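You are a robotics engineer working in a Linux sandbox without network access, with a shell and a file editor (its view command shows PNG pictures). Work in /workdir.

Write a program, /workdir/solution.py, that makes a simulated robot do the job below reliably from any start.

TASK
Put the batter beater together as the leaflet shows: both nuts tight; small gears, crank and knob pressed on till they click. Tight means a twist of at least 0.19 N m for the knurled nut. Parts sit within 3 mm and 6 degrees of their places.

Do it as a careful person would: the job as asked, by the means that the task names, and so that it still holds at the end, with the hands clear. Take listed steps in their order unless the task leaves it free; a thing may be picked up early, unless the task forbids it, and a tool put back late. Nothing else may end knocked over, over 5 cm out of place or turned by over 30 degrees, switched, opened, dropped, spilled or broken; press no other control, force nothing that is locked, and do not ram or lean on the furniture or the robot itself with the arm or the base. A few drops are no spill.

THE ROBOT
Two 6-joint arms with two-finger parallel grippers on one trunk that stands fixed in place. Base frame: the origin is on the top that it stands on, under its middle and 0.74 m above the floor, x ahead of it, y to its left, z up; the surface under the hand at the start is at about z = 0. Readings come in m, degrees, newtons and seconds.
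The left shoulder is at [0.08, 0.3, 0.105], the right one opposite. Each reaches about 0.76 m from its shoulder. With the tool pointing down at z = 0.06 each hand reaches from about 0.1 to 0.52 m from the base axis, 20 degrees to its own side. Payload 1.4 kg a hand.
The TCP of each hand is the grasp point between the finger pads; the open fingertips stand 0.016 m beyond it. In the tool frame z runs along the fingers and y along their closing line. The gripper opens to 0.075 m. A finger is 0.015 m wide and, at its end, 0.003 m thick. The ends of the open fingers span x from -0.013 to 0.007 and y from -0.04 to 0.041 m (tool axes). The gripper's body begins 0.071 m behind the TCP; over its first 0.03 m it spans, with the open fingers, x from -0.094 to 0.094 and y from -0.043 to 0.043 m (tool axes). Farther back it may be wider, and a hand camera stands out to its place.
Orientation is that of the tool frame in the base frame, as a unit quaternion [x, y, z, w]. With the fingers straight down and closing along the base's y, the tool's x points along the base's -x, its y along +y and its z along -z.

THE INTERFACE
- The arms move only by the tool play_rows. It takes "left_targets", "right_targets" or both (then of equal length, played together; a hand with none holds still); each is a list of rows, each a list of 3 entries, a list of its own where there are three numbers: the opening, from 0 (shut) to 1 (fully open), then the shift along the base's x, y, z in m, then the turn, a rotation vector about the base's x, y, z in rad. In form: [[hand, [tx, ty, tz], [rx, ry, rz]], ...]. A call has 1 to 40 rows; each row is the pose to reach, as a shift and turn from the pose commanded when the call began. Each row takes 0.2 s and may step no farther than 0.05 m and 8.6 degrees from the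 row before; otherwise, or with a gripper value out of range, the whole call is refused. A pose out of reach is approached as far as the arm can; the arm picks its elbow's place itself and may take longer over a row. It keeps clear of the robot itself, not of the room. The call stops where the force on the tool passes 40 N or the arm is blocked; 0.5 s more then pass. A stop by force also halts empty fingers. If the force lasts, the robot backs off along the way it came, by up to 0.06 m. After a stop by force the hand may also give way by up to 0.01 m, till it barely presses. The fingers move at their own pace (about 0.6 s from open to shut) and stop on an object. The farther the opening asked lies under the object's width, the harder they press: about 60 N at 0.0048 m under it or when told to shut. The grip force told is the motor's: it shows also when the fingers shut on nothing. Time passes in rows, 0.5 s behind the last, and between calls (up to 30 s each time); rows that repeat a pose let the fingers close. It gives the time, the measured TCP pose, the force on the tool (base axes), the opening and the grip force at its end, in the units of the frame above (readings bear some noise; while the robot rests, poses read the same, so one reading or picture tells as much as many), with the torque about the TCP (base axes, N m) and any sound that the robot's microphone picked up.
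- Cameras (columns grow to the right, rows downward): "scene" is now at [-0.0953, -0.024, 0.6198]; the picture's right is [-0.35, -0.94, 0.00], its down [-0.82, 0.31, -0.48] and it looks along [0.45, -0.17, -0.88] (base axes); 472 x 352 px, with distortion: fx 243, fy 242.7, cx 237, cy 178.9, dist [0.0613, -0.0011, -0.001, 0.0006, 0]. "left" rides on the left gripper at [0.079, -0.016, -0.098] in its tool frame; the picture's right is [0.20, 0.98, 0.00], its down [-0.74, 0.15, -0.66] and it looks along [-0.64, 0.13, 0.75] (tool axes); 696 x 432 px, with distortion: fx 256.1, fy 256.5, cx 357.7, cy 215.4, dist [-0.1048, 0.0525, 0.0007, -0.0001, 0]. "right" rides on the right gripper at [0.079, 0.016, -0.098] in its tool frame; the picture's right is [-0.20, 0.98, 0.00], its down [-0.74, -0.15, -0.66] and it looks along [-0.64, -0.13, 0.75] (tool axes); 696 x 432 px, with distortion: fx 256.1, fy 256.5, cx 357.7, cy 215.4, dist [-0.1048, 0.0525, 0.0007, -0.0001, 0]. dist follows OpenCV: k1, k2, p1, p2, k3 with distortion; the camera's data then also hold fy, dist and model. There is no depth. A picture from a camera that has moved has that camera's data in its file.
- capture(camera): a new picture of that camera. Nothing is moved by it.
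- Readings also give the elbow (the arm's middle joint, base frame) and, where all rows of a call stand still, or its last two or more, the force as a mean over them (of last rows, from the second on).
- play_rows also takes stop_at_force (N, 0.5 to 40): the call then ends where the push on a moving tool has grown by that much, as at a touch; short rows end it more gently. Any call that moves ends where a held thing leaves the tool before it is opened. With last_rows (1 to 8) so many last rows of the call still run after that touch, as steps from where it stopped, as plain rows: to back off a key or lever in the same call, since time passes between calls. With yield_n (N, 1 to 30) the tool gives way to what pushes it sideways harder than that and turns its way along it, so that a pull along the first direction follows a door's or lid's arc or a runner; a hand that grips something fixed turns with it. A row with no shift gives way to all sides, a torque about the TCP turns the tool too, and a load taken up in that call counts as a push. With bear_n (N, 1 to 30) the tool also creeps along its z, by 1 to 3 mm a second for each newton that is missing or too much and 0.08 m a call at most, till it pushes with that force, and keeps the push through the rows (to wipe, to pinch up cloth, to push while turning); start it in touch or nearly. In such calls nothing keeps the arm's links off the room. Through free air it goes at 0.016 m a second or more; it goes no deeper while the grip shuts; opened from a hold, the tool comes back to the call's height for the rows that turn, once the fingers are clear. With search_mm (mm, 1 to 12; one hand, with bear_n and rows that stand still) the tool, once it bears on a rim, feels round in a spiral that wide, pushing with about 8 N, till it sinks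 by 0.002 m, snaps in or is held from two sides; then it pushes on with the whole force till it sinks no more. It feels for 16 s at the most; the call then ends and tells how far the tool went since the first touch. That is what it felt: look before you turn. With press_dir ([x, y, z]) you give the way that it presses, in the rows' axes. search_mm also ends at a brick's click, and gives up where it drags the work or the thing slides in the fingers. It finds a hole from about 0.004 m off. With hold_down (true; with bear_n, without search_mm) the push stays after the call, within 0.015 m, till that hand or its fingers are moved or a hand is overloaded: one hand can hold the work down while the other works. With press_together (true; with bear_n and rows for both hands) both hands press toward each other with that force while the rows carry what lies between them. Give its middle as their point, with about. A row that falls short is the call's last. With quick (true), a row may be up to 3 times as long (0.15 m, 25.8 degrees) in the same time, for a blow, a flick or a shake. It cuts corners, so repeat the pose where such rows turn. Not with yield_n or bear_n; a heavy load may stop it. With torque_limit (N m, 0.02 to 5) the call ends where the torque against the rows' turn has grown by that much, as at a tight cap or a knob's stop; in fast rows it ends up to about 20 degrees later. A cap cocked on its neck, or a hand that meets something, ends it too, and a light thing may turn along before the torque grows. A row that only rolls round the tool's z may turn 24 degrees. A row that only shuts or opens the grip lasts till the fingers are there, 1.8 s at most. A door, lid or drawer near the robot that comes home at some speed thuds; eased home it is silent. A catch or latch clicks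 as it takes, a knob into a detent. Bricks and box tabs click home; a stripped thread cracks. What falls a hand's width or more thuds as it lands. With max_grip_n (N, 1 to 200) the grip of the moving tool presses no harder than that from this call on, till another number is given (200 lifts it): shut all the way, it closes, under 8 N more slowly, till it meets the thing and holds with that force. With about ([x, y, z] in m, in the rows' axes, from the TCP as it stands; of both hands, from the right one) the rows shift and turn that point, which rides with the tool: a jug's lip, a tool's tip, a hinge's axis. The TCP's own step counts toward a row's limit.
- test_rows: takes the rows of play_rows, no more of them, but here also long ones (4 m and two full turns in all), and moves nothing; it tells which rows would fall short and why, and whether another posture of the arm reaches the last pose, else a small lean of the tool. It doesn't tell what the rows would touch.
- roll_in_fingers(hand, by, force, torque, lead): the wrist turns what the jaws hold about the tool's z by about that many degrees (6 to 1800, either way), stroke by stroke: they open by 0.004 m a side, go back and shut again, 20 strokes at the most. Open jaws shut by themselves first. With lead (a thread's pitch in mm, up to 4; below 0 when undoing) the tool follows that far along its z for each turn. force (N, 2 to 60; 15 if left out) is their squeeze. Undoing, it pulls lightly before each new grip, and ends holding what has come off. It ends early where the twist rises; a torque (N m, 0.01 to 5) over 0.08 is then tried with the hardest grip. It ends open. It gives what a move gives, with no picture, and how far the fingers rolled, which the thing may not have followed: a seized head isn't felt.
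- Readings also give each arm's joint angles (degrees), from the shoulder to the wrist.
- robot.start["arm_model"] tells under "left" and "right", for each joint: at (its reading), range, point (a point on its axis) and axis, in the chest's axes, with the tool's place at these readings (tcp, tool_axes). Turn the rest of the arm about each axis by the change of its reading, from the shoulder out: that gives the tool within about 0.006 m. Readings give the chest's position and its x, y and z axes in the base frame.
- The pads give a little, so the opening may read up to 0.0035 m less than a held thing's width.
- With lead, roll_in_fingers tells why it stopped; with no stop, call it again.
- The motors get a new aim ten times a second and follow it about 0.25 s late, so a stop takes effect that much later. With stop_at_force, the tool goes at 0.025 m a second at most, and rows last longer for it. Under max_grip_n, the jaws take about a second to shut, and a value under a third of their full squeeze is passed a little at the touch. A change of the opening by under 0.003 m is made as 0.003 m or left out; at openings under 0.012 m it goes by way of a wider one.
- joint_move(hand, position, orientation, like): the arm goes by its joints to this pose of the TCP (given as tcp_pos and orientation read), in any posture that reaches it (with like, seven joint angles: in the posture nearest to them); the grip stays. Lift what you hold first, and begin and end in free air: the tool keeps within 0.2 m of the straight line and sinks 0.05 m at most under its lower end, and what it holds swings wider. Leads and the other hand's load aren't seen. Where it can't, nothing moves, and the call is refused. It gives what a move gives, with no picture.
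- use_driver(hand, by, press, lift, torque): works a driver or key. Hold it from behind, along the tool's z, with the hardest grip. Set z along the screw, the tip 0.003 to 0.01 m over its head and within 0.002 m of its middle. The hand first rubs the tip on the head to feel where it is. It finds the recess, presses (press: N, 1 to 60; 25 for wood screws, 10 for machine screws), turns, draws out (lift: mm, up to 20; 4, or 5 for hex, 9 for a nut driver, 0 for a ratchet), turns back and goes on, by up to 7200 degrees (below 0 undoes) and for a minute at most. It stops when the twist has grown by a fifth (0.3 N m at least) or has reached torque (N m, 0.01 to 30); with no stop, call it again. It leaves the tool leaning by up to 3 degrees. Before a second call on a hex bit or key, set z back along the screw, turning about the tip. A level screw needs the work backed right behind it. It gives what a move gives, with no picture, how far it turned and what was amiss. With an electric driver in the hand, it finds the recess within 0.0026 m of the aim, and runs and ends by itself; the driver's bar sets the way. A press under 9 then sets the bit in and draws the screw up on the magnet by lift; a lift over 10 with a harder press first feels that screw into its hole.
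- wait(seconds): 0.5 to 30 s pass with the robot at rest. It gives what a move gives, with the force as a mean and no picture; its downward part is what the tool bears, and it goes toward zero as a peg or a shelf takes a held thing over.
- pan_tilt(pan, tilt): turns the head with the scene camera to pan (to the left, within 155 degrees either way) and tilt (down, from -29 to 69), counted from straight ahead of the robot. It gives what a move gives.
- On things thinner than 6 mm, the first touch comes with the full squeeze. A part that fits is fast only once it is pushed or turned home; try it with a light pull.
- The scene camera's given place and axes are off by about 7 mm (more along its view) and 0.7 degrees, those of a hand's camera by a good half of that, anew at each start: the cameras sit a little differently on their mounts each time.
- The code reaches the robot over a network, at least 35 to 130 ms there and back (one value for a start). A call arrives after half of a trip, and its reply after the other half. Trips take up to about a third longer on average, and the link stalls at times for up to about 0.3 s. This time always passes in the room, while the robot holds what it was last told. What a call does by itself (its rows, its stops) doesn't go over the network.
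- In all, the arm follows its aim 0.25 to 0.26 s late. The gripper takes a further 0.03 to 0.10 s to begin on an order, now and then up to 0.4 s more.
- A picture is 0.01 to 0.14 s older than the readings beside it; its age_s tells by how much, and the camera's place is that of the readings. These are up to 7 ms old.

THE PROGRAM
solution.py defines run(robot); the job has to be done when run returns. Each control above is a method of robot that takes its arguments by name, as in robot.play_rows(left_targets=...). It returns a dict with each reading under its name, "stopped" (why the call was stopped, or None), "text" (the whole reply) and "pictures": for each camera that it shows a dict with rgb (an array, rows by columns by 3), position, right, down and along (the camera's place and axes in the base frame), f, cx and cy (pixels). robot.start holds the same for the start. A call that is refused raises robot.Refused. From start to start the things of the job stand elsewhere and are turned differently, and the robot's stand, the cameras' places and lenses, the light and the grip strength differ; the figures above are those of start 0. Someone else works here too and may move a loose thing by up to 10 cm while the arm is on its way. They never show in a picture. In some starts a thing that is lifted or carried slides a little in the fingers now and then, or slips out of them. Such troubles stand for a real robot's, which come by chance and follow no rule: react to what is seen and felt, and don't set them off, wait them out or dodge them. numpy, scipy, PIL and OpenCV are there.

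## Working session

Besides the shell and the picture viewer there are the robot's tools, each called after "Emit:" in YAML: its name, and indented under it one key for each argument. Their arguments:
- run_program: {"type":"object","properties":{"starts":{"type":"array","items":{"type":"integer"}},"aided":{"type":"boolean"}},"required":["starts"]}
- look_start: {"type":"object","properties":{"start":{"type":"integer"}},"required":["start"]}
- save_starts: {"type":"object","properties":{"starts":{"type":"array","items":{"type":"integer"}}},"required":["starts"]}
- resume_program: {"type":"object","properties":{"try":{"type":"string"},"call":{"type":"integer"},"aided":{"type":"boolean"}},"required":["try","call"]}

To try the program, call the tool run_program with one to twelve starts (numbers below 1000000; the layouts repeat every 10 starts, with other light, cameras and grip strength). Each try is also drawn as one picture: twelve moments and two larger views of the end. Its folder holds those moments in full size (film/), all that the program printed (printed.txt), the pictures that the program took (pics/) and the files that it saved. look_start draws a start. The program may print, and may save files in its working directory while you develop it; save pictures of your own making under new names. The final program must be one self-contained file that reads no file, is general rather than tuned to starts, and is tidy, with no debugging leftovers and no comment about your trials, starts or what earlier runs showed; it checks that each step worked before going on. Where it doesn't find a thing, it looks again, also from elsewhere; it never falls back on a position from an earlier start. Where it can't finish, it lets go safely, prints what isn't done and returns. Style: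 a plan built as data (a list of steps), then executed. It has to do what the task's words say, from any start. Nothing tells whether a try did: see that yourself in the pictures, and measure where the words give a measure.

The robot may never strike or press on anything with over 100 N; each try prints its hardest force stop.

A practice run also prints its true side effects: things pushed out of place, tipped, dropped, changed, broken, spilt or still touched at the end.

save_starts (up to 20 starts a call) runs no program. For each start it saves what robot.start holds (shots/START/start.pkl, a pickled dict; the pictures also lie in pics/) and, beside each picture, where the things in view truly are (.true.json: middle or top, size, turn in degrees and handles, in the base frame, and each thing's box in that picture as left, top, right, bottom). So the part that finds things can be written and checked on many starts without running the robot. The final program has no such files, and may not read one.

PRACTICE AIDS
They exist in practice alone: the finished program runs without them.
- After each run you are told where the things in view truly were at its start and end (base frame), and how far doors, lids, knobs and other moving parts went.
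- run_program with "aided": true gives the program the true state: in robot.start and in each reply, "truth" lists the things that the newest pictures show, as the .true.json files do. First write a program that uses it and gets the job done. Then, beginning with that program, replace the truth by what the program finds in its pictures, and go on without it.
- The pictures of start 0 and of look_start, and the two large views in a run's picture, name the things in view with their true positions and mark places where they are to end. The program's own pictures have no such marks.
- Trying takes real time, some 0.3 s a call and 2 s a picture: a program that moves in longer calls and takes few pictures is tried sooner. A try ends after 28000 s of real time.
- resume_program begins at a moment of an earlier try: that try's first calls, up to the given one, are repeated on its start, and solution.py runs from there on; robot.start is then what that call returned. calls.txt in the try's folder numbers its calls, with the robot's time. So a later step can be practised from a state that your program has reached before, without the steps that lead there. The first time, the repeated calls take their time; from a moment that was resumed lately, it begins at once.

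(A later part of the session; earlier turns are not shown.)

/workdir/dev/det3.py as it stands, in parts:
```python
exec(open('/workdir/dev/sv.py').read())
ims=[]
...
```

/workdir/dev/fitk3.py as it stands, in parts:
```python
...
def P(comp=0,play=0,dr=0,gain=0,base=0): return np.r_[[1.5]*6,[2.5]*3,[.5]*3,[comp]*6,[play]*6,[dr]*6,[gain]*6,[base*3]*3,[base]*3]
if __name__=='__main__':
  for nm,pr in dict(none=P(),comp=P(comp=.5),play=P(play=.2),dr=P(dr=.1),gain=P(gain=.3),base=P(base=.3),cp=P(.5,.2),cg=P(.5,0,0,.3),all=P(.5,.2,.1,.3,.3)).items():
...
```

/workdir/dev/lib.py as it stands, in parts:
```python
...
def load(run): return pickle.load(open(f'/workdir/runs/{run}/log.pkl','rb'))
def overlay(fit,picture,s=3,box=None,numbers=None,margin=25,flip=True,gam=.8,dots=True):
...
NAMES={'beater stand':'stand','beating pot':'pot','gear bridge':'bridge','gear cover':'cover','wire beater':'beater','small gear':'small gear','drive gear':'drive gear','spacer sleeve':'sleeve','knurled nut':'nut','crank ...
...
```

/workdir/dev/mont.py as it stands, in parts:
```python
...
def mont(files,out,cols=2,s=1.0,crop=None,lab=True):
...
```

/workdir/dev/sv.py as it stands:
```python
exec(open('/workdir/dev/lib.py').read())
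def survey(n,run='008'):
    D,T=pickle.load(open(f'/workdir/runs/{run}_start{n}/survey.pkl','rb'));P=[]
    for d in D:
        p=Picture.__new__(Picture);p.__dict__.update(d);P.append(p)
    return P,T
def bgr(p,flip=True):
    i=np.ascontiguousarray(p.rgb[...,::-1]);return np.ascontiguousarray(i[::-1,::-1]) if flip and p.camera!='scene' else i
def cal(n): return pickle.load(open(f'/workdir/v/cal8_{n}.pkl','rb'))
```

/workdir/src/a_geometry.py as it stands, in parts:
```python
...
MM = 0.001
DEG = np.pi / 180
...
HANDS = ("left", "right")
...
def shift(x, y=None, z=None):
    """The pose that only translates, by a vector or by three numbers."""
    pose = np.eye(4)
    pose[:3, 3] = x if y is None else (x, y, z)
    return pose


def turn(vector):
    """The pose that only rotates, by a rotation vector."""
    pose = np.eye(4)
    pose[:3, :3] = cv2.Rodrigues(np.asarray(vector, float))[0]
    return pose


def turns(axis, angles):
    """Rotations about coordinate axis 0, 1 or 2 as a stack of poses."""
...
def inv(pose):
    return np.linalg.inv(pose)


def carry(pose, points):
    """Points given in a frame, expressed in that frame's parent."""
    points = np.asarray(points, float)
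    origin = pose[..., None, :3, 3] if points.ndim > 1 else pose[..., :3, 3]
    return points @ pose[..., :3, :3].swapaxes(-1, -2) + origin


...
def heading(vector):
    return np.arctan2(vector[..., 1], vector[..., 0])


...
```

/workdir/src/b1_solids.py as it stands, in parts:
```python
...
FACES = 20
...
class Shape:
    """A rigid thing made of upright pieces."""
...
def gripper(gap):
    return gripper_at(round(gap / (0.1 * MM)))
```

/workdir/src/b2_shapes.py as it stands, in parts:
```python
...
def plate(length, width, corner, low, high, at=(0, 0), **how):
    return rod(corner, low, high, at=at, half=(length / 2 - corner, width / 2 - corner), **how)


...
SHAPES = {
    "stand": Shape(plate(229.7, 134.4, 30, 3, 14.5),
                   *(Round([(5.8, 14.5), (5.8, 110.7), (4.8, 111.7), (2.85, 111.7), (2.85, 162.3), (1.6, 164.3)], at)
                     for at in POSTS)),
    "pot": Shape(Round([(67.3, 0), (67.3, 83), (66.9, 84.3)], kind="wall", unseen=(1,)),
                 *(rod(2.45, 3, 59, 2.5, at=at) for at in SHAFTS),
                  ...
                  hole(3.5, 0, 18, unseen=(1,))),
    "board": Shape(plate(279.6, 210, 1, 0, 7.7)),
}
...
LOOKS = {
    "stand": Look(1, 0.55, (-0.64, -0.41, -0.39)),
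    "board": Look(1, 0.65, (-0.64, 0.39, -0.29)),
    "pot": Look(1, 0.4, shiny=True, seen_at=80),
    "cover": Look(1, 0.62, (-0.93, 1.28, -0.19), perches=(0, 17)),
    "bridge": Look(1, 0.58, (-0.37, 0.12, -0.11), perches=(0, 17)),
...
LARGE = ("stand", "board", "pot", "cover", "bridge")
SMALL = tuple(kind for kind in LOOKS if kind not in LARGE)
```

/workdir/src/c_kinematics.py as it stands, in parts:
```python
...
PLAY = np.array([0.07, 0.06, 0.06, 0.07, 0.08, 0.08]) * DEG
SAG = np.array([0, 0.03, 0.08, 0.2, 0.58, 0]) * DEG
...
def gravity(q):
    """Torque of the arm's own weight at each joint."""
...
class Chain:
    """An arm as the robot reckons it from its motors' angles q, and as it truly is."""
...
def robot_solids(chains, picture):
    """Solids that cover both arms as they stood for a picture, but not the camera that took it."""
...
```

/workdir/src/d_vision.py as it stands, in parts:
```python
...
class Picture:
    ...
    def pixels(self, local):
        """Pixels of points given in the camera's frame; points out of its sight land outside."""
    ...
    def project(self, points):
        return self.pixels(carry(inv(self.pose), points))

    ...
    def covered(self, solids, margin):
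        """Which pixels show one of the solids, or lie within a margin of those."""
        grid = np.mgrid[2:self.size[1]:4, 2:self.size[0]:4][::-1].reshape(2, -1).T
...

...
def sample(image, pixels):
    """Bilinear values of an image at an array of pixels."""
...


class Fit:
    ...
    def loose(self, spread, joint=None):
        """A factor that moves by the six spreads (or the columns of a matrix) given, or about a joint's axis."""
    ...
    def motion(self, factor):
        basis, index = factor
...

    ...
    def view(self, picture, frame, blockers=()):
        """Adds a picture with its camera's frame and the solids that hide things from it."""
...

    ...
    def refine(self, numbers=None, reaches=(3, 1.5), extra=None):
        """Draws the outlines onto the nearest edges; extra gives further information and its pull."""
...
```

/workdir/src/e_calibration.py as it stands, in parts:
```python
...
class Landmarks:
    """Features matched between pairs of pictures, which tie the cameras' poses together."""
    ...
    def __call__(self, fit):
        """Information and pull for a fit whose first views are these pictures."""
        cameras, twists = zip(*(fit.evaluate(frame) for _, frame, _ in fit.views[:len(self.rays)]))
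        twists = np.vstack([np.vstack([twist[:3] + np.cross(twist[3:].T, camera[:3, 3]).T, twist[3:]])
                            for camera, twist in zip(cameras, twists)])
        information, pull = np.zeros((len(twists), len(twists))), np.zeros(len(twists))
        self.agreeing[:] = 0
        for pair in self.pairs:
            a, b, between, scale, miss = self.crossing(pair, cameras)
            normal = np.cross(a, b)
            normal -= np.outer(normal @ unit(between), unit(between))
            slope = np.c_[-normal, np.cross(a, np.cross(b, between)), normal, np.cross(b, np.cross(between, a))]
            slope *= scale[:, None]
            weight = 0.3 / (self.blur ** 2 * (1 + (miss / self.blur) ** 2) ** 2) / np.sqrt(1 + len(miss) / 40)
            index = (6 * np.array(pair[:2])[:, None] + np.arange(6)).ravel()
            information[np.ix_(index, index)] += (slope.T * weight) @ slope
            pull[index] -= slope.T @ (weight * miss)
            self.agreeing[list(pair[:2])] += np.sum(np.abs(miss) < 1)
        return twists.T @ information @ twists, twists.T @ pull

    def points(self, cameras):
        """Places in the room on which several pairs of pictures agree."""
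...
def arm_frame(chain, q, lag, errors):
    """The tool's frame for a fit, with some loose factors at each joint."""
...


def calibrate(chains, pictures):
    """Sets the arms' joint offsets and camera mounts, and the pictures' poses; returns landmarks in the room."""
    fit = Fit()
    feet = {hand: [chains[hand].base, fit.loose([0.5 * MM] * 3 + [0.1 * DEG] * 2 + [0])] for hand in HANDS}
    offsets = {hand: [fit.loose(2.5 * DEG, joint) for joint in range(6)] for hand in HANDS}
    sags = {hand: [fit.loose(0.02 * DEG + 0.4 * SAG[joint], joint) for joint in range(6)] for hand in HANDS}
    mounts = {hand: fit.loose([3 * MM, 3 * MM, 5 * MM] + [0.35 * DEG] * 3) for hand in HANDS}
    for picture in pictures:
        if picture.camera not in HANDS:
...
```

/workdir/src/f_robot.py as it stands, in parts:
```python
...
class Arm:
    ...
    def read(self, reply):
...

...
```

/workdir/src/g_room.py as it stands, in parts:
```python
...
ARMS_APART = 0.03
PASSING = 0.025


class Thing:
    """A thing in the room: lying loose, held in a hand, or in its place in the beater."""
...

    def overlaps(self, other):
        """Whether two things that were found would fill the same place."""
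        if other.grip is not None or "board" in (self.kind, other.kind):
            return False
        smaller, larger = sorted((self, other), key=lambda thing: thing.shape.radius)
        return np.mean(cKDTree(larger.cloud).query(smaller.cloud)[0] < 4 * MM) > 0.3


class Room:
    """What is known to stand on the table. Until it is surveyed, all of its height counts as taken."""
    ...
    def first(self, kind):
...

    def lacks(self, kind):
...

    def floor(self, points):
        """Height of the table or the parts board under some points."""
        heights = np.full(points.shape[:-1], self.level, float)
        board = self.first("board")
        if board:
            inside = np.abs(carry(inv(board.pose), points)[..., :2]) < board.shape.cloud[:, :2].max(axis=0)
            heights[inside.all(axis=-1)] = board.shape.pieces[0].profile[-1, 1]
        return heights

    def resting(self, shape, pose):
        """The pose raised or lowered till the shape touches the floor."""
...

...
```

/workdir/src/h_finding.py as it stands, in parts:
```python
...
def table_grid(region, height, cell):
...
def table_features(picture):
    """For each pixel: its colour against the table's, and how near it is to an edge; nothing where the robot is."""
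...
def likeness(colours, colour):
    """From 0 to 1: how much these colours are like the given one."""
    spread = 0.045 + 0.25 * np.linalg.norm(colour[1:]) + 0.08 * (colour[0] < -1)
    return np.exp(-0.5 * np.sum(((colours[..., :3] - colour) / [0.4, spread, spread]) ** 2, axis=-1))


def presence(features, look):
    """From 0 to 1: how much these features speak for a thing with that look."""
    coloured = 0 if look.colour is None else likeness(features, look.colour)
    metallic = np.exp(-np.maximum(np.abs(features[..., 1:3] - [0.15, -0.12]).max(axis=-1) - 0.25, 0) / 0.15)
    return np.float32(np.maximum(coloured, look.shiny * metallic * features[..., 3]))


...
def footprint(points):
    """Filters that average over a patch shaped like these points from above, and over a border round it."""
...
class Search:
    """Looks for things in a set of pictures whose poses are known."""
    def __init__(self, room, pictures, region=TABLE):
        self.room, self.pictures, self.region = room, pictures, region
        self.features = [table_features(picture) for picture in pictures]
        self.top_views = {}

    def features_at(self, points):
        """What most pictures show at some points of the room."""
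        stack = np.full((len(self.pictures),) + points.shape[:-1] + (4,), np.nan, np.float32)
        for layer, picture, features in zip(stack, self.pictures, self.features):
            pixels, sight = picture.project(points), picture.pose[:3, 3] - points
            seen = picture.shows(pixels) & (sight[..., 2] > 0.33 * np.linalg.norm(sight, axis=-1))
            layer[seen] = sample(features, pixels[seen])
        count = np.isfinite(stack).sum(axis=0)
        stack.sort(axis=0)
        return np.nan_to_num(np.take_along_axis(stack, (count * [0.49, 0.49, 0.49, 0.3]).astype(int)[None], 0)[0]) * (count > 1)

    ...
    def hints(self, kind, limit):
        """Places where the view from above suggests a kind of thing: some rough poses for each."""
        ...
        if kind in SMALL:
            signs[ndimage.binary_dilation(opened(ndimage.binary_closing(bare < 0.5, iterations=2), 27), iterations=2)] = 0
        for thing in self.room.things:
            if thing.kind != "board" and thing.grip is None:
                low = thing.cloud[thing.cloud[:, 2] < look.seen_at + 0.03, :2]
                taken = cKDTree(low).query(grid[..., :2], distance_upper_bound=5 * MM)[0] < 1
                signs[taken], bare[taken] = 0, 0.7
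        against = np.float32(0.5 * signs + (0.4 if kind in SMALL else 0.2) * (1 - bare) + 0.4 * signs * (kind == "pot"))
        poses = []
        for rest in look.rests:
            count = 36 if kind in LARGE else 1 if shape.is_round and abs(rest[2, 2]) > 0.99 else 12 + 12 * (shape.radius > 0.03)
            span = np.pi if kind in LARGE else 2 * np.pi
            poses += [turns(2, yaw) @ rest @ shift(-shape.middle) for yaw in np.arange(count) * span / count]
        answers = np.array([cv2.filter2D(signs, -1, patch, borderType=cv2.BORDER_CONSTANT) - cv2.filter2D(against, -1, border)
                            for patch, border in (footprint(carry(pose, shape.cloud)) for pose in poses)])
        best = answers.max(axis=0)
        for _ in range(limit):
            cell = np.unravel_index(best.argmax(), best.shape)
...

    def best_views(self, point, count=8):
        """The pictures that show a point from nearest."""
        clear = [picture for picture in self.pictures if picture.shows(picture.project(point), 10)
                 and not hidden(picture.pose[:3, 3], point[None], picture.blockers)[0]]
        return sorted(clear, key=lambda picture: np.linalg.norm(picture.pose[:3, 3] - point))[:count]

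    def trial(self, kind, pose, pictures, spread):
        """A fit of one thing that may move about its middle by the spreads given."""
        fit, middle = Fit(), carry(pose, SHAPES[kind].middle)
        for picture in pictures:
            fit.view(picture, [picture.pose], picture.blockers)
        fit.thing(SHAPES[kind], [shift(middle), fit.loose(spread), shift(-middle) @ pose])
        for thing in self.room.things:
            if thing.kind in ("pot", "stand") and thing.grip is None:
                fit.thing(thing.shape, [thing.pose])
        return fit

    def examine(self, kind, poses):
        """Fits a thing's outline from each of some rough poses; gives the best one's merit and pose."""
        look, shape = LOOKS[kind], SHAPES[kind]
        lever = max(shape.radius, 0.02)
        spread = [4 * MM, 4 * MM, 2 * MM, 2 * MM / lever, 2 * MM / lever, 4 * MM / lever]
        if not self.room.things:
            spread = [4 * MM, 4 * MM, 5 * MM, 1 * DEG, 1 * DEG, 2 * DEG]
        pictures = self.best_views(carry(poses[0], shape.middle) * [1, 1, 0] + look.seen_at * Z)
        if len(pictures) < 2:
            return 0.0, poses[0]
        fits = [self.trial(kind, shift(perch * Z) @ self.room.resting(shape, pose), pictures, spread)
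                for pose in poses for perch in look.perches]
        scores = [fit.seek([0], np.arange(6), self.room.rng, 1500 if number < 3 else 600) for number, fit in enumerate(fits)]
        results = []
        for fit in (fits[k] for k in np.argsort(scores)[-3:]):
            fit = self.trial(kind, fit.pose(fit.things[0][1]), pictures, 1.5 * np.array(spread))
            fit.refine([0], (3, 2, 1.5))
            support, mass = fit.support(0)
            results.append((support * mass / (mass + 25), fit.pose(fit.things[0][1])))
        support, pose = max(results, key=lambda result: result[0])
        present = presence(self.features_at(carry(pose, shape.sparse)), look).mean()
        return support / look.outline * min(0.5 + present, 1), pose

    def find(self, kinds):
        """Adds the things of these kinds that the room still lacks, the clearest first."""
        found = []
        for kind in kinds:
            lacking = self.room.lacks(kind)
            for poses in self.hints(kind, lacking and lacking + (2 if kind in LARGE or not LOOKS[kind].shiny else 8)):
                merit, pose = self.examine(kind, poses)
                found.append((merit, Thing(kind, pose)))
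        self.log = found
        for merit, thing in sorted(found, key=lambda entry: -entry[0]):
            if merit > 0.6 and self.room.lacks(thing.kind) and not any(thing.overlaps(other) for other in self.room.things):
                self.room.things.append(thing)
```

View /workdir/v/a.png

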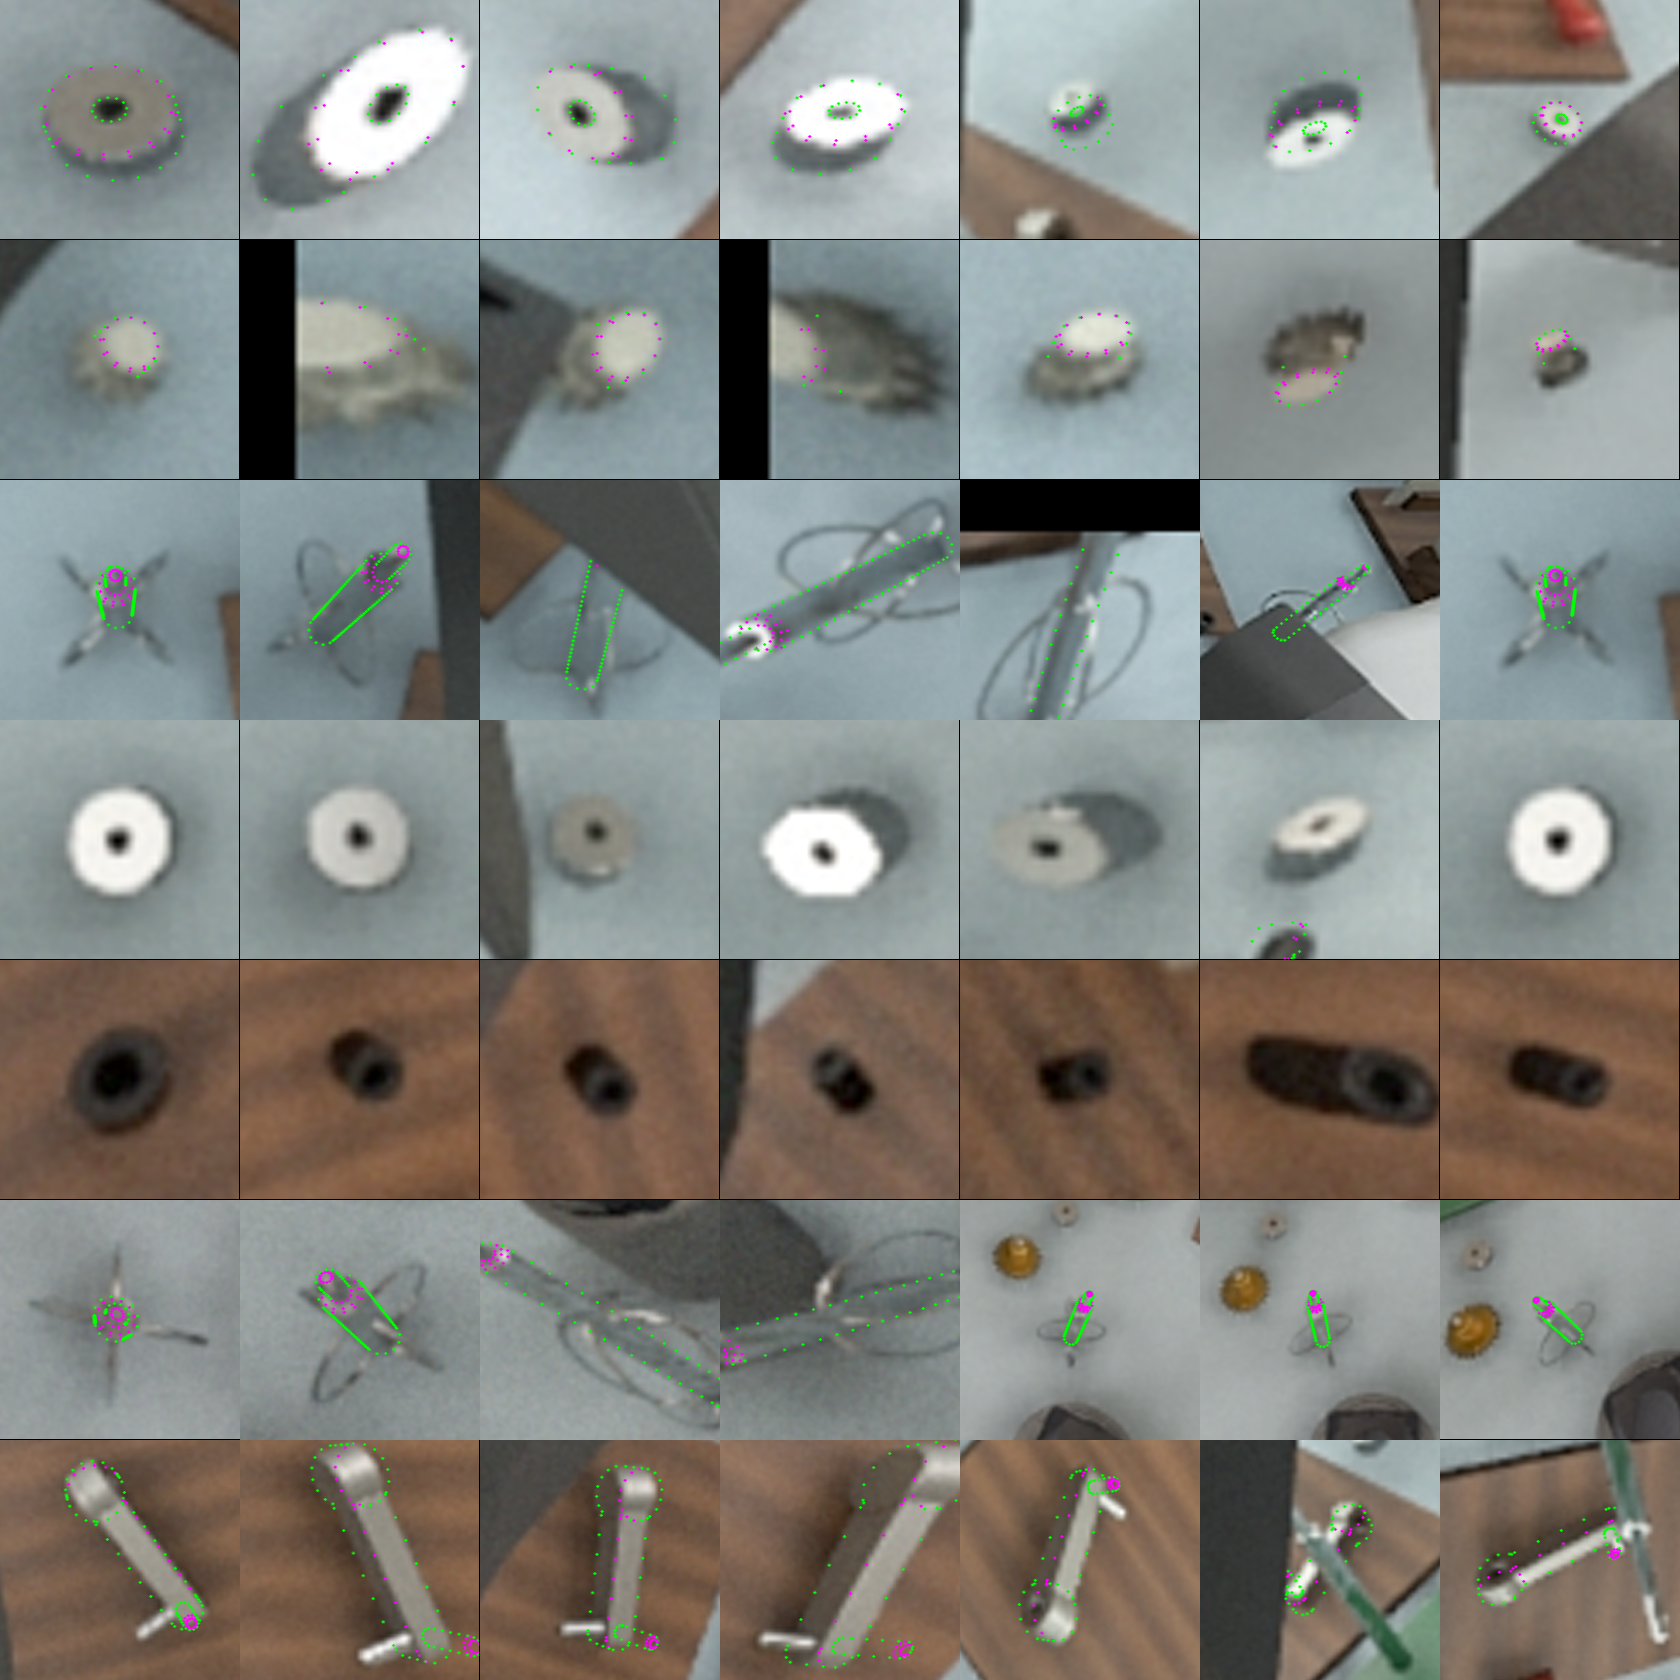

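```bash
cd /workdir && python3 - <<'EOF'
s=open('src/h_finding.py').read()
s=s.replace('''    spread = 0.045 + 0.25 * np.linalg.norm(colour[1:]) + 0.08 * (colour[0] < -1)
''','''    spread = 0.045 + 0.25 * np.linalg.norm(colour[1:]) + 0.3 * (colour[0] < -1)
''')
s=s.replace('''    return np.float32(np.maximum(coloured, look.shiny * metallic * features[..., 3]))
''','''    glint = np.maximum(features[..., 3], np.clip((features[..., 0] - 0.1) / 0.2, 0, 1) * (features[..., 1] > 0.04))
    return np.float32(np.maximum(coloured, look.shiny * metallic * glint))
''')
a=s.index('        poses = []\n');b=s.index('    def best_views')
s=s[:a]+'''        answers = []
        for rest in look.rests:
            count = 72 if kind in LARGE else 1 if shape.is_round and abs(rest[2, 2]) > 0.99 else 24
            poses = turns(2, np.arange(count) * 2 * np.pi / count)[:36] @ rest @ shift(-shape.middle)
            answers.append((poses, np.array([
                cv2.filter2D(signs, -1, patch, borderType=cv2.BORDER_CONSTANT) - cv2.filter2D(against, -1, border)
                for patch, border in (footprint(carry(pose, shape.cloud)) for pose in poses)])))
        best = np.max([strengths.max(axis=0) for _, strengths in answers], axis=0)
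        for _ in range(limit):
            if best.max() < 0.1:
                return
            apart = np.linalg.norm(grid - grid.reshape(-1, 3)[best.argmax()], axis=-1)
            near, guesses = apart < np.clip(0.35 * shape.radius, 0.008, 0.016), []
            for poses, strengths in answers:
                chosen = np.argsort(-strengths[:, near].max(axis=1))[:1 if kind in LARGE else 3]
                for k in chosen if kind in LARGE else np.union1d(chosen, (chosen + len(poses) // 2) % len(poses)):
                    guesses.append(shift(grid[near][strengths[k, near].argmax()] * [1, 1, 0]) @ poses[k])
            yield guesses
            best[apart < max(0.6 * shape.radius, 0.02)] = 0

'''+s[b:]
a=s.index('    def find(')
s=s[:a]+'''    def find(self, kinds):
        """Adds the things of these kinds that the room still lacks, the clearest first."""
        found = []
        for kind in filter(self.room.lacks, kinds):
            clear = []
            for poses in self.hints(kind, 24 if LOOKS[kind].shiny else 5):
                merit, pose = self.examine(kind, poses)
                thing = Thing(kind, pose)
                found.append((merit, thing))
                if merit > 0.95 and not any(map(thing.overlaps, clear)):
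                    clear.append(thing)
                if len(clear) == self.room.lacks(kind):
                    break
        self.log = found
        for merit, thing in sorted(found, key=lambda entry: -entry[0]):
            if merit > 0.55 and self.room.lacks(thing.kind) and not any(map(thing.overlaps, self.room.things)):
                self.room.things.append(thing)
'''
s=s.replace("1500 if number < 3 else 600","1500 if number < 2 else 600")
open('src/h_finding.py','w').write(s)

s=open('src/e_calibration.py').read()
a=s.index('def calibrate')
s=s[:a]+'''class Calibration(Fit):
    """Finds the arms' joint offsets, their cameras' mounts and the table's plane from a round of pictures."""

    def __init__(self, chains, pictures):
        super().__init__()
        self.chains, self.pictures = chains, pictures
        self.stance = [shift(0.35 * X), self.loose([0, 0, 8 * MM, 1 * DEG, 1.5 * DEG, 0]), shift(-0.35 * X)]
        self.feet = {hand: [*self.stance, chains[hand].base, self.loose([0.5 * MM] * 3 + [0.1 * DEG] * 2 + [0])] for hand in HANDS}
        self.offsets = {hand: [self.loose(2.5 * DEG, joint) for joint in range(6)] for hand in HANDS}
        self.sags = {hand: [self.loose(0.02 * DEG + 0.4 * SAG[joint], joint) for joint in range(6)] for hand in HANDS}
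        self.mounts = {hand: [chains[hand].mount, self.loose([3 * MM, 3 * MM, 5 * MM] + [0.35 * DEG] * 3)] for hand in HANDS}
        for picture in pictures:
            if picture.camera not in HANDS:
                self.view(picture, [*self.stance, picture.pose, self.loose([10 * MM] * 3 + [1.2 * DEG] * 3)])
                continue
            hand, q = picture.camera, picture.joints[picture.camera]
            errors = [(offset, (sag[0] * torque, sag[1]), self.loose(PLAY[joint], joint))
                      for joint, (offset, sag, torque) in enumerate(zip(self.offsets[hand], self.sags[hand], gravity(q)))]
            tool = self.feet[hand] + arm_frame(chains[hand], q, picture.lags[hand], errors)[1:]
            self.view(picture, tool + self.mounts[hand])
            self.thing(gripper(picture.gaps[hand]), tool, 0.3, [picture])
        self.landmarks = Landmarks(pictures, [picture.covered(robot_solids(chains, picture), 14) for picture in pictures])

    def by_landmarks(self):
        """Ties the pictures to each other, and each hand's camera to its fingers."""
        for self.landmarks.blur in np.geomspace(40, 0.7, 14):
            self.refine([], (1,), self.landmarks)
        for hand in HANDS:
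            fingers = [number for number, thing in enumerate(self.things) if thing[3][0].camera == hand]
            self.refine(fingers, (9, 5, 3), self.landmarks)
        self.refine(None, (3, 2, 1.5), self.landmarks)
        self.apply()

    def by_things(self, room, things):
        """Ties the pictures to things that were found; those that stand level give the table's plane."""
        frames = []
        for thing in things:
            middle = shift(thing.middle)
            if thing.kind in ("stand", "board", "pot"):
                pose = room.resting(thing.shape, shift(thing.pose[:3, 3]) @ turns(2, heading(thing.pose[:3, 0])))
                pose[2, 3] *= thing.kind == "pot"
                spread = [3 * MM, 3 * MM, 0.1 * MM, 0, 0, 1 * DEG]
                if not self.x[self.stance[1][1]].any():
                    self.level_by(thing.pose, pose)
            else:
                pose, spread = thing.pose, [2 * MM] * 3 + [2 * MM / thing.shape.radius] * 3
            frames.append([middle, self.loose(spread), inv(middle) @ pose])
            self.thing(thing.shape, frames[-1], 0.5)
        self.refine(None, (4, 3, 2, 1.5), self.landmarks)
        for thing, frame in zip(things, frames):
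            thing.pose = self.pose(frame)
        self.apply()

    def apply(self):
        """Hands what is known so far to the arms and the pictures."""
        for hand, chain in self.chains.items():
            chain.base, chain.mount = self.pose(self.feet[hand]), self.pose(self.mounts[hand])
            chain.offsets = np.array([self.motion(offset).sum() for offset in self.offsets[hand]])
            chain.sag = SAG + [self.motion(sag).sum() for sag in self.sags[hand]]
        for number, (picture, frame, _) in enumerate(self.views):
            picture.pose = self.pose(frame)
            picture.blockers = robot_solids(self.chains, picture)
            self.views[number] = picture, frame, picture.blockers
'''
open('src/e_calibration.py','w').write(s)
EOF
grep -n "blockers" src/d_vision.py
```

```text
17:        self.slopes, self.blockers = None, np.zeros((0, FACES, 4))
139:    def view(self, picture, frame, blockers=()):
141:        self.views.append((picture, frame, np.reshape(blockers, (-1, FACES, 4))))
151:        for picture, frame, blockers in self.views:
168:                    keep[keep] = ~hidden(eye, points[keep], np.concatenate([blockers] + solids))
```

```bash
cd /workdir && python3 - <<'EOF'
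s=open('src/d_vision.py').read()
s=s.replace('''    def view(self, picture, frame, blockers=()):
        """Adds a picture with its camera's frame and the solids that hide things from it."""
        self.views.append((picture, frame, np.reshape(blockers, (-1, FACES, 4))))
''','''    def view(self, picture, frame):
        """Adds a picture with its camera's frame."""
        self.views.append((picture, frame))
''').replace("for picture, frame, blockers in self.views","for picture, frame in self.views").replace("np.concatenate([blockers] + solids)","np.concatenate([picture.blockers] + solids)")
s=s.replace("        self.slopes, self.blockers = None, np.zeros((0, FACES, 4))","        self.slopes = self.features = None\n        self.blockers = np.zeros((0, FACES, 4))")
open('src/d_vision.py','w').write(s)

s=open('src/e_calibration.py').read()
s=s.replace("for _, frame, _ in fit.views[:len(self.rays)]","for _, frame in fit.views")
s=s.replace('''        self.stance = [shift(0.35 * X), self.loose([0, 0, 8 * MM, 1 * DEG, 1.5 * DEG, 0]), shift(-0.35 * X)]
''','''        self.stance = [shift(0.35 * X), self.loose([0, 0, 3 * MM, 1 * DEG, 1 * DEG, 0]), shift(-0.35 * X)]
''')
a=s.index('    def by_things');b=s.index('    def apply')
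s=s[:a]+'''    def level_by(self, thing):
        """Tips the base frame so that a thing stands level on the table."""
        level = shift(*thing.pose[:2, 3], 0) @ turns(2, heading(thing.pose[:3, 0]))
        self.stance[0][:] = level @ inv(thing.pose) @ self.stance[0]
        thing.pose = level
        self.apply()

    def by_things(self, things):
        """Ties the pictures to things that were found; those that stand level give the table's plane."""
        for thing in things:
            if thing not in self.frames:
                self.frames[thing] = thing.loosely(self, 2 * MM)
                self.thing(thing.shape, self.frames[thing], 0.5)
        self.refine(None, (4, 3, 2, 1.5), self.landmarks)
        for thing, frame in self.frames.items():
            thing.pose = self.pose(frame)
        self.apply()

'''+s[b:]
s=s.replace("self.chains, self.pictures = chains, pictures","self.chains, self.frames = chains, {}")
s=s.replace('''        for number, (picture, frame, _) in enumerate(self.views):
''','''        for picture, frame in self.views:
''').replace('''            self.views[number] = picture, frame, picture.blockers
''','')
open('src/e_calibration.py','w').write(s)

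s=open('src/g_room.py').read()
s=s.replace('''    def overlaps(self''','''    def squared(self):
        """The pose that stands squarely on the table, the board or the plates' rest, if the thing about does."""
        up = Z * np.sign(self.pose[2, 2])
        pose = shift(self.middle) @ turn(np.cross(self.pose[:3, 2], up)) @ shift(-self.middle) @ self.pose
        pose[:3, :3] = Rotation.align_vectors([up, pose[:3, 0]], [Z, X], [np.inf, 1])[0].as_matrix()
        lowest = min(carry(pose, self.shape.cloud)[:, 2].min(), pose[2, 3])
        pose[2, 3] += min(LEVELS - lowest, key=abs)
        change = (carry(pose, self.shape.cloud) - self.cloud)[:, 2]
        return pose if np.ptp(change) < 4.5 * MM and abs(change.mean()) < 3.6 * MM else None

    def loosely(self, fit, spread):
        """The thing's frame for a fit: free to slide, and also to tip unless it stands squarely."""
        pose, swing = self.squared(), spread / self.shape.radius
        spreads = [spread] * 3 + [swing] * 3 if pose is None else [spread, spread, 0.2 * MM, 0, 0, swing]
        return [shift(self.middle), fit.loose(spreads), shift(-self.middle) @ (self.pose if pose is None else pose)]

    def overlaps(self''')
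s=s.replace("PASSING = 0.025\n","PASSING = 0.025\nLEVELS = np.array([0, 7.9, 17]) * MM\n").replace("board.shape.pieces[0].profile[-1, 1]","LEVELS[1]")
open('src/g_room.py','w').write(s)

s=open('src/h_finding.py').read()
s=s.replace("fit.view(picture, [picture.pose], picture.blockers)","fit.view(picture, [picture.pose])")
s=s.replace('''        self.features = [table_features(picture) for picture in pictures]
        self.top_views = {}
''','''        self.top_views = {}
        for picture in pictures:
            if picture.features is None:
                picture.features = table_features(picture)
''').replace("for layer, picture, features in zip(stack, self.pictures, self.features)","for layer, picture in zip(stack, self.pictures)").replace("sample(features, pixels[seen])","sample(picture.features, pixels[seen])")
s=s.replace('''        if not self.room.things:
''','''        if kind in SMALL and np.ptp(self.room.floor(carry(poses[0], shape.cloud))) > 0:
            poses, spread[3:5] = poses[:1] + poses, [4.5 * MM / lever] * 2
        if not self.room.things:
''')
open('src/h_finding.py','w').write(s)
s=open('src/b2_shapes.py').read().replace("plate(279.6, 210, 1, 0, 7.7)","plate(279.6, 210, 1, 0, 7.9)")
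open('src/b2_shapes.py','w').write(s)
s=open('dev/sv.py').read().replace("P.append(p)","p.features=None;p.blockers=np.zeros((0,FACES,4));P.append(p)")
open('dev/sv.py','w').write(s)
EOF
cat > dev/det1.py <<'EOF'
exec(open('/workdir/dev/sv.py').read())
def gauge2d(room,T):
    A=[];B=[]
    for th in room.things:
        c=[np.array(t['centre']) for t in T if NAMES.get(t['name'])==th.kind]
        if c:
            c=min(c,key=lambda c:np.linalg.norm(c-th.middle))
            if np.linalg.norm(c-th.middle)<.04 and abs(th.pose[2,2])>.999:A.append(th.middle[:2]);B.append(c[:2])
    A=np.array(A)@[1,1j];B=np.array(B)@[1,1j];r=np.sum((A-A.mean())*np.conj(B-B.mean()));r/=abs(r);t=A.mean()-r*B.mean()
    return shift(t.real,t.imag,0)@turns(2,np.angle(r)),np.abs(A-r*B-t)
def report(room,T,log):
    G,res=gauge2d(room,T)
    TT=[(NAMES.get(t['name'],t['name'].split()[-1]),carry(G,t['centre']),t) for t in T];good=[];bad=[];rej=[]
    for m,th in sorted(log,key=lambda e:-e[0]):
        c=th.middle;near=min(TT,key=lambda t:np.linalg.norm((t[1]-c)[:2]));d=np.linalg.norm((near[1]-c)[:2]);ok=near[0]==th.kind and d<.006
        tl=np.arccos(th.pose[2,2])/DEG;ok=ok and abs(tl-near[2]['tilt'])<7
        if th in room.things:(good if ok else bad).append(f"{th.kind[:3]} {m:.2f}"+('' if ok else f" ({near[0]} d{d*1e3:.0f} t{tl:.0f}/{near[2].get('tilt')})"))
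        elif not ok:rej.append(f"{th.kind[:3]}@{near[0][:3] if d<.03 else '-'} {m:.2f}")
    print(f' res {res.mean()*1e3:.1f}/{res.max()*1e3:.1f} ok',len(good),good[-3:],'BAD',bad,'lacks',[k for k in LOOKS if room.lacks(k)],'rej',rej[:3],flush=True)
if __name__=='__main__':
  for n in map(int,sys.argv[1:]):
    P,T=survey(n);ch={h:Chain(h) for h in HANDS};t0=time.time();log=[]
    room=Room(None);room.level=0
    C=Calibration(ch,P);C.by_landmarks()
    S=Search(room,P);S.find(['stand']);log+=S.log;C.level_by(room.first('stand'))
    for kinds in (LARGE,SMALL,SMALL):
        if any(map(room.lacks,kinds)):
            S=Search(room,P);S.find(kinds);log+=S.log;C.by_things(room.things)
    print(n,f'{time.time()-t0:.0f}s',end='');report(room,T,log)
    pts=C.landmarks.points([p.pose for p in P])
    for p in P:p.slopes=p.grain=p.features=None
    pickle.dump((ch,P,pts,T,[(t.kind,t.pose) for t in room.things]),open(f'v/room8_{n}.pkl','wb'))
EOF
(python3 dev/det1.py 0 1 2 3 4 > v/o1.txt & python3 dev/det1.py 5 6 7 8 9 > v/o2.txt; wait; cat v/o1.txt v/o2.txt)
```

```text
0 38s res 0.8/1.3 ok 8 ['bea 1.02', 'cra 1.00', 'sle 0.98'] BAD ['nut 1.25 (nut d1 tnan/0)', 'bri 1.12 (bridge d1 tnan/0)', 'sta 1.11 (stand d1 tnan/0)', 'nut 1.08 (nut d1 tnan/0)', 'sma 1.05 (small gear d1 tnan/0)', 'bea 1.03 (beater d0 tnan/0)', 'sle 0.99 (sleeve d1 tnan/0)', 'dri 0.79 (drive gear d1 tnan/0)'] lacks [] rej ['nut@sle 0.73', 'sma@nut 0.66', 'nut@sma 0.48']
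1 52s res 0.8/1.5 ok 14 ['sma 0.99', 'kno 0.95', 'pot 0.95'] BAD ['nut 1.10 (nut d1 tnan/0)', 'dri 0.89 (drive gear d0 tnan/0)'] lacks [] rej ['cra@- 0.86', 'nut@- 0.59', 'nut@bea 0.57']
2 50s res 0.7/1.5 ok 13 ['sle 0.95', 'dri 0.94', 'sma 0.90'] BAD ['cra 1.22 (crank d1 t81/90)', 'sma 1.22 (small gear d1 tnan/0)', 'pot 1.01 (pot d0 tnan/0)'] lacks [] rej ['bea@cra 0.81', 'nut@sle 0.74', 'nut@sle 0.71']
3 54s res 0.6/0.8 ok 15 ['sle 0.97', 'pot 0.88', 'dri 0.73'] BAD ['sma 0.99 (small gear d1 tnan/0)'] lacks [] rej ['nut@sle 0.63', 'bea@- 0.54', 'nut@cra 0.54']
4 49s res 0.7/1.2 ok 11 ['pot 1.00', 'bri 0.99', 'cov 0.96'] BAD ['nut 1.21 (nut d1 tnan/0)', 'bea 1.16 (beater d1 tnan/0)', 'bea 1.15 (beater d1 tnan/0)', 'boa 1.01 (board d0 tnan/0)'] lacks ['small gear'] rej ['bea@cra 0.91', 'bea@cra 0.74', 'cra@- 0.69']
5 66s res 0.7/1.4 ok 14 ['bea 0.95', 'sle 0.93', 'bea 0.82'] BAD ['sma 1.10 (small gear d1 tnan/0)', 'boa 1.00 (board d1 tnan/0)'] lacks [] rej ['bea@cra 0.80', 'bea@cra 0.66', 'nut@sle 0.60']
6 55s res 0.7/1.3 ok 12 ['bea 0.96', 'kno 0.85', 'bea 0.81'] BAD ['nut 1.19 (nut d1 tnan/0)', 'boa 1.15 (board d0 tnan/0)', 'dri 0.93 (drive gear d0 tnan/0)', 'sma 0.83 (small gear d1 tnan/0)'] lacks [] rej ['bea@bea 0.75', 'nut@sle 0.74', 'bea@cra 0.72']
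7 61s res 0.8/1.7 ok 14 ['boa 0.89', 'sta 0.83', 'pot 0.80'] BAD ['sma 0.96 (small gear d2 tnan/0)', 'bea 0.92 (beater d1 tnan/0)'] lacks [] rej ['bea@bea 0.62', 'bea@- 0.60', 'bri@- 0.50']
8 55s res 0.7/1.8 ok 15 ['sta 0.76', 'pot 0.68', 'bri 0.67'] BAD ['nut 1.16 (nut d0 tnan/0)'] lacks [] rej ['nut@cra 0.57', 'nut@- 0.51', 'nut@sle 0.51']
9 43s res 0.7/1.2 ok 14 ['sle 0.98', 'sle 0.97', 'nut 0.96'] BAD ['bea 1.00 (beater d1 tnan/0)', 'dri 0.96 (drive gear d1 tnan/0)'] lacks [] rej ['sma@nut 0.63', 'bea@bea 0.61', 'bea@cra 0.59']/workdir/dev/det1.py:16: RuntimeWarning: invalid value encountered in arccos
  tl=np.arccos(th.pose[2,2])/DEG;ok=ok and abs(tl-near[2]['tilt'])<7
/workdir/dev/det1.py:16: RuntimeWarning: invalid value encountered in arccos
  tl=np.arccos(th.pose[2,2])/DEG;ok=ok and abs(tl-near[2]['tilt'])<7
```

```bash
cd /workdir
cat >> dev/sv.py <<'EOF'
def room8(n):
    ch,P,pts,T,th=pickle.load(open(f'/workdir/v/room8_{n}.pkl','rb'));room=Room(None);room.level=0;room.things=[Thing(*t) for t in th];return ch,P,pts,T,room
EOF
sed -i 's/np.arccos(th.pose\[2,2\])/np.arccos(min(1,th.pose[2,2]))/' dev/det1.py
python3 - <<'EOF'
exec(open('/workdir/dev/sv.py').read())
exec(open('/workdir/dev/det1.py').read().split("if __name__")[0])
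ch,P,pts,T,room=room8(4);G,_=gauge2d(room,T)
t=[t for t in T if t['name']=='plate rest'][0];print(t)
pose=G@shift(*t['centre'][:2],0)@turns(2,t['yaw']*DEG)
S=Search(room,P);SHAPES['rest']=Shape(plate(150,120,1,0,6),plate(10,120,1,6,17,(70,0)),plate(10,120,1,6,17,(-70,0)))
V=S.best_views(pose[:3,3],4);f=S.trial('rest',pose,V,[1e-3]*6)
ims=[overlay(f,p,450,None,[0]) for p in V]
b=room.first('board');c=b.pose@shift(0,0,0);c[:3,3]+=[.1,0,0]
for p in S.best_views(c[:3,3],4):
    px=p.project(c[:3,3]);ims.append(overlay(f,p,450,np.r_[px-70,px+70],[0],dots=False))
mont(ims,'v/a.png',4,1)
# pegs
for n in (1,2,4,7):
    ch,P,pts,T,room=room8(n);S=Search(room,P);b=room.first('board').pose
    if b[0,0]<0:b=b@turns(2,np.pi)
    g=table_grid(((.06,-.08),(.13,.08)),.022,.001);v=S.features_at(carry(b,g.reshape(-1,3))).reshape(g.shape[:2]+(4,));e=cv2.GaussianBlur(v[...,3],(0,0),2)
    print([ (g[:,sl][np.unravel_index(e[:,sl].argmax(),e[:,sl].shape)]*1e3).round() for sl in (slice(20,80),slice(80,140))])
EOF
```

```text
{'name': 'plate rest', 'centre': [0.47, 0.355, 0.009], 'size': [0.15, 0.12, 0.017], 'yaw': -90.0, 'tilt': 0, 'foot_top_z': [0.0, 0.017]}
[array([ 95., -31.,  22.]), array([96., 54., 22.])]
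[array([ 95., -30.,  22.]), array([96., 55., 22.])]
[array([122.,  -1.,  22.]), array([124.,   7.,  22.])]
[array([ 95., -30.,  22.]), array([98., 56., 22.])]
```

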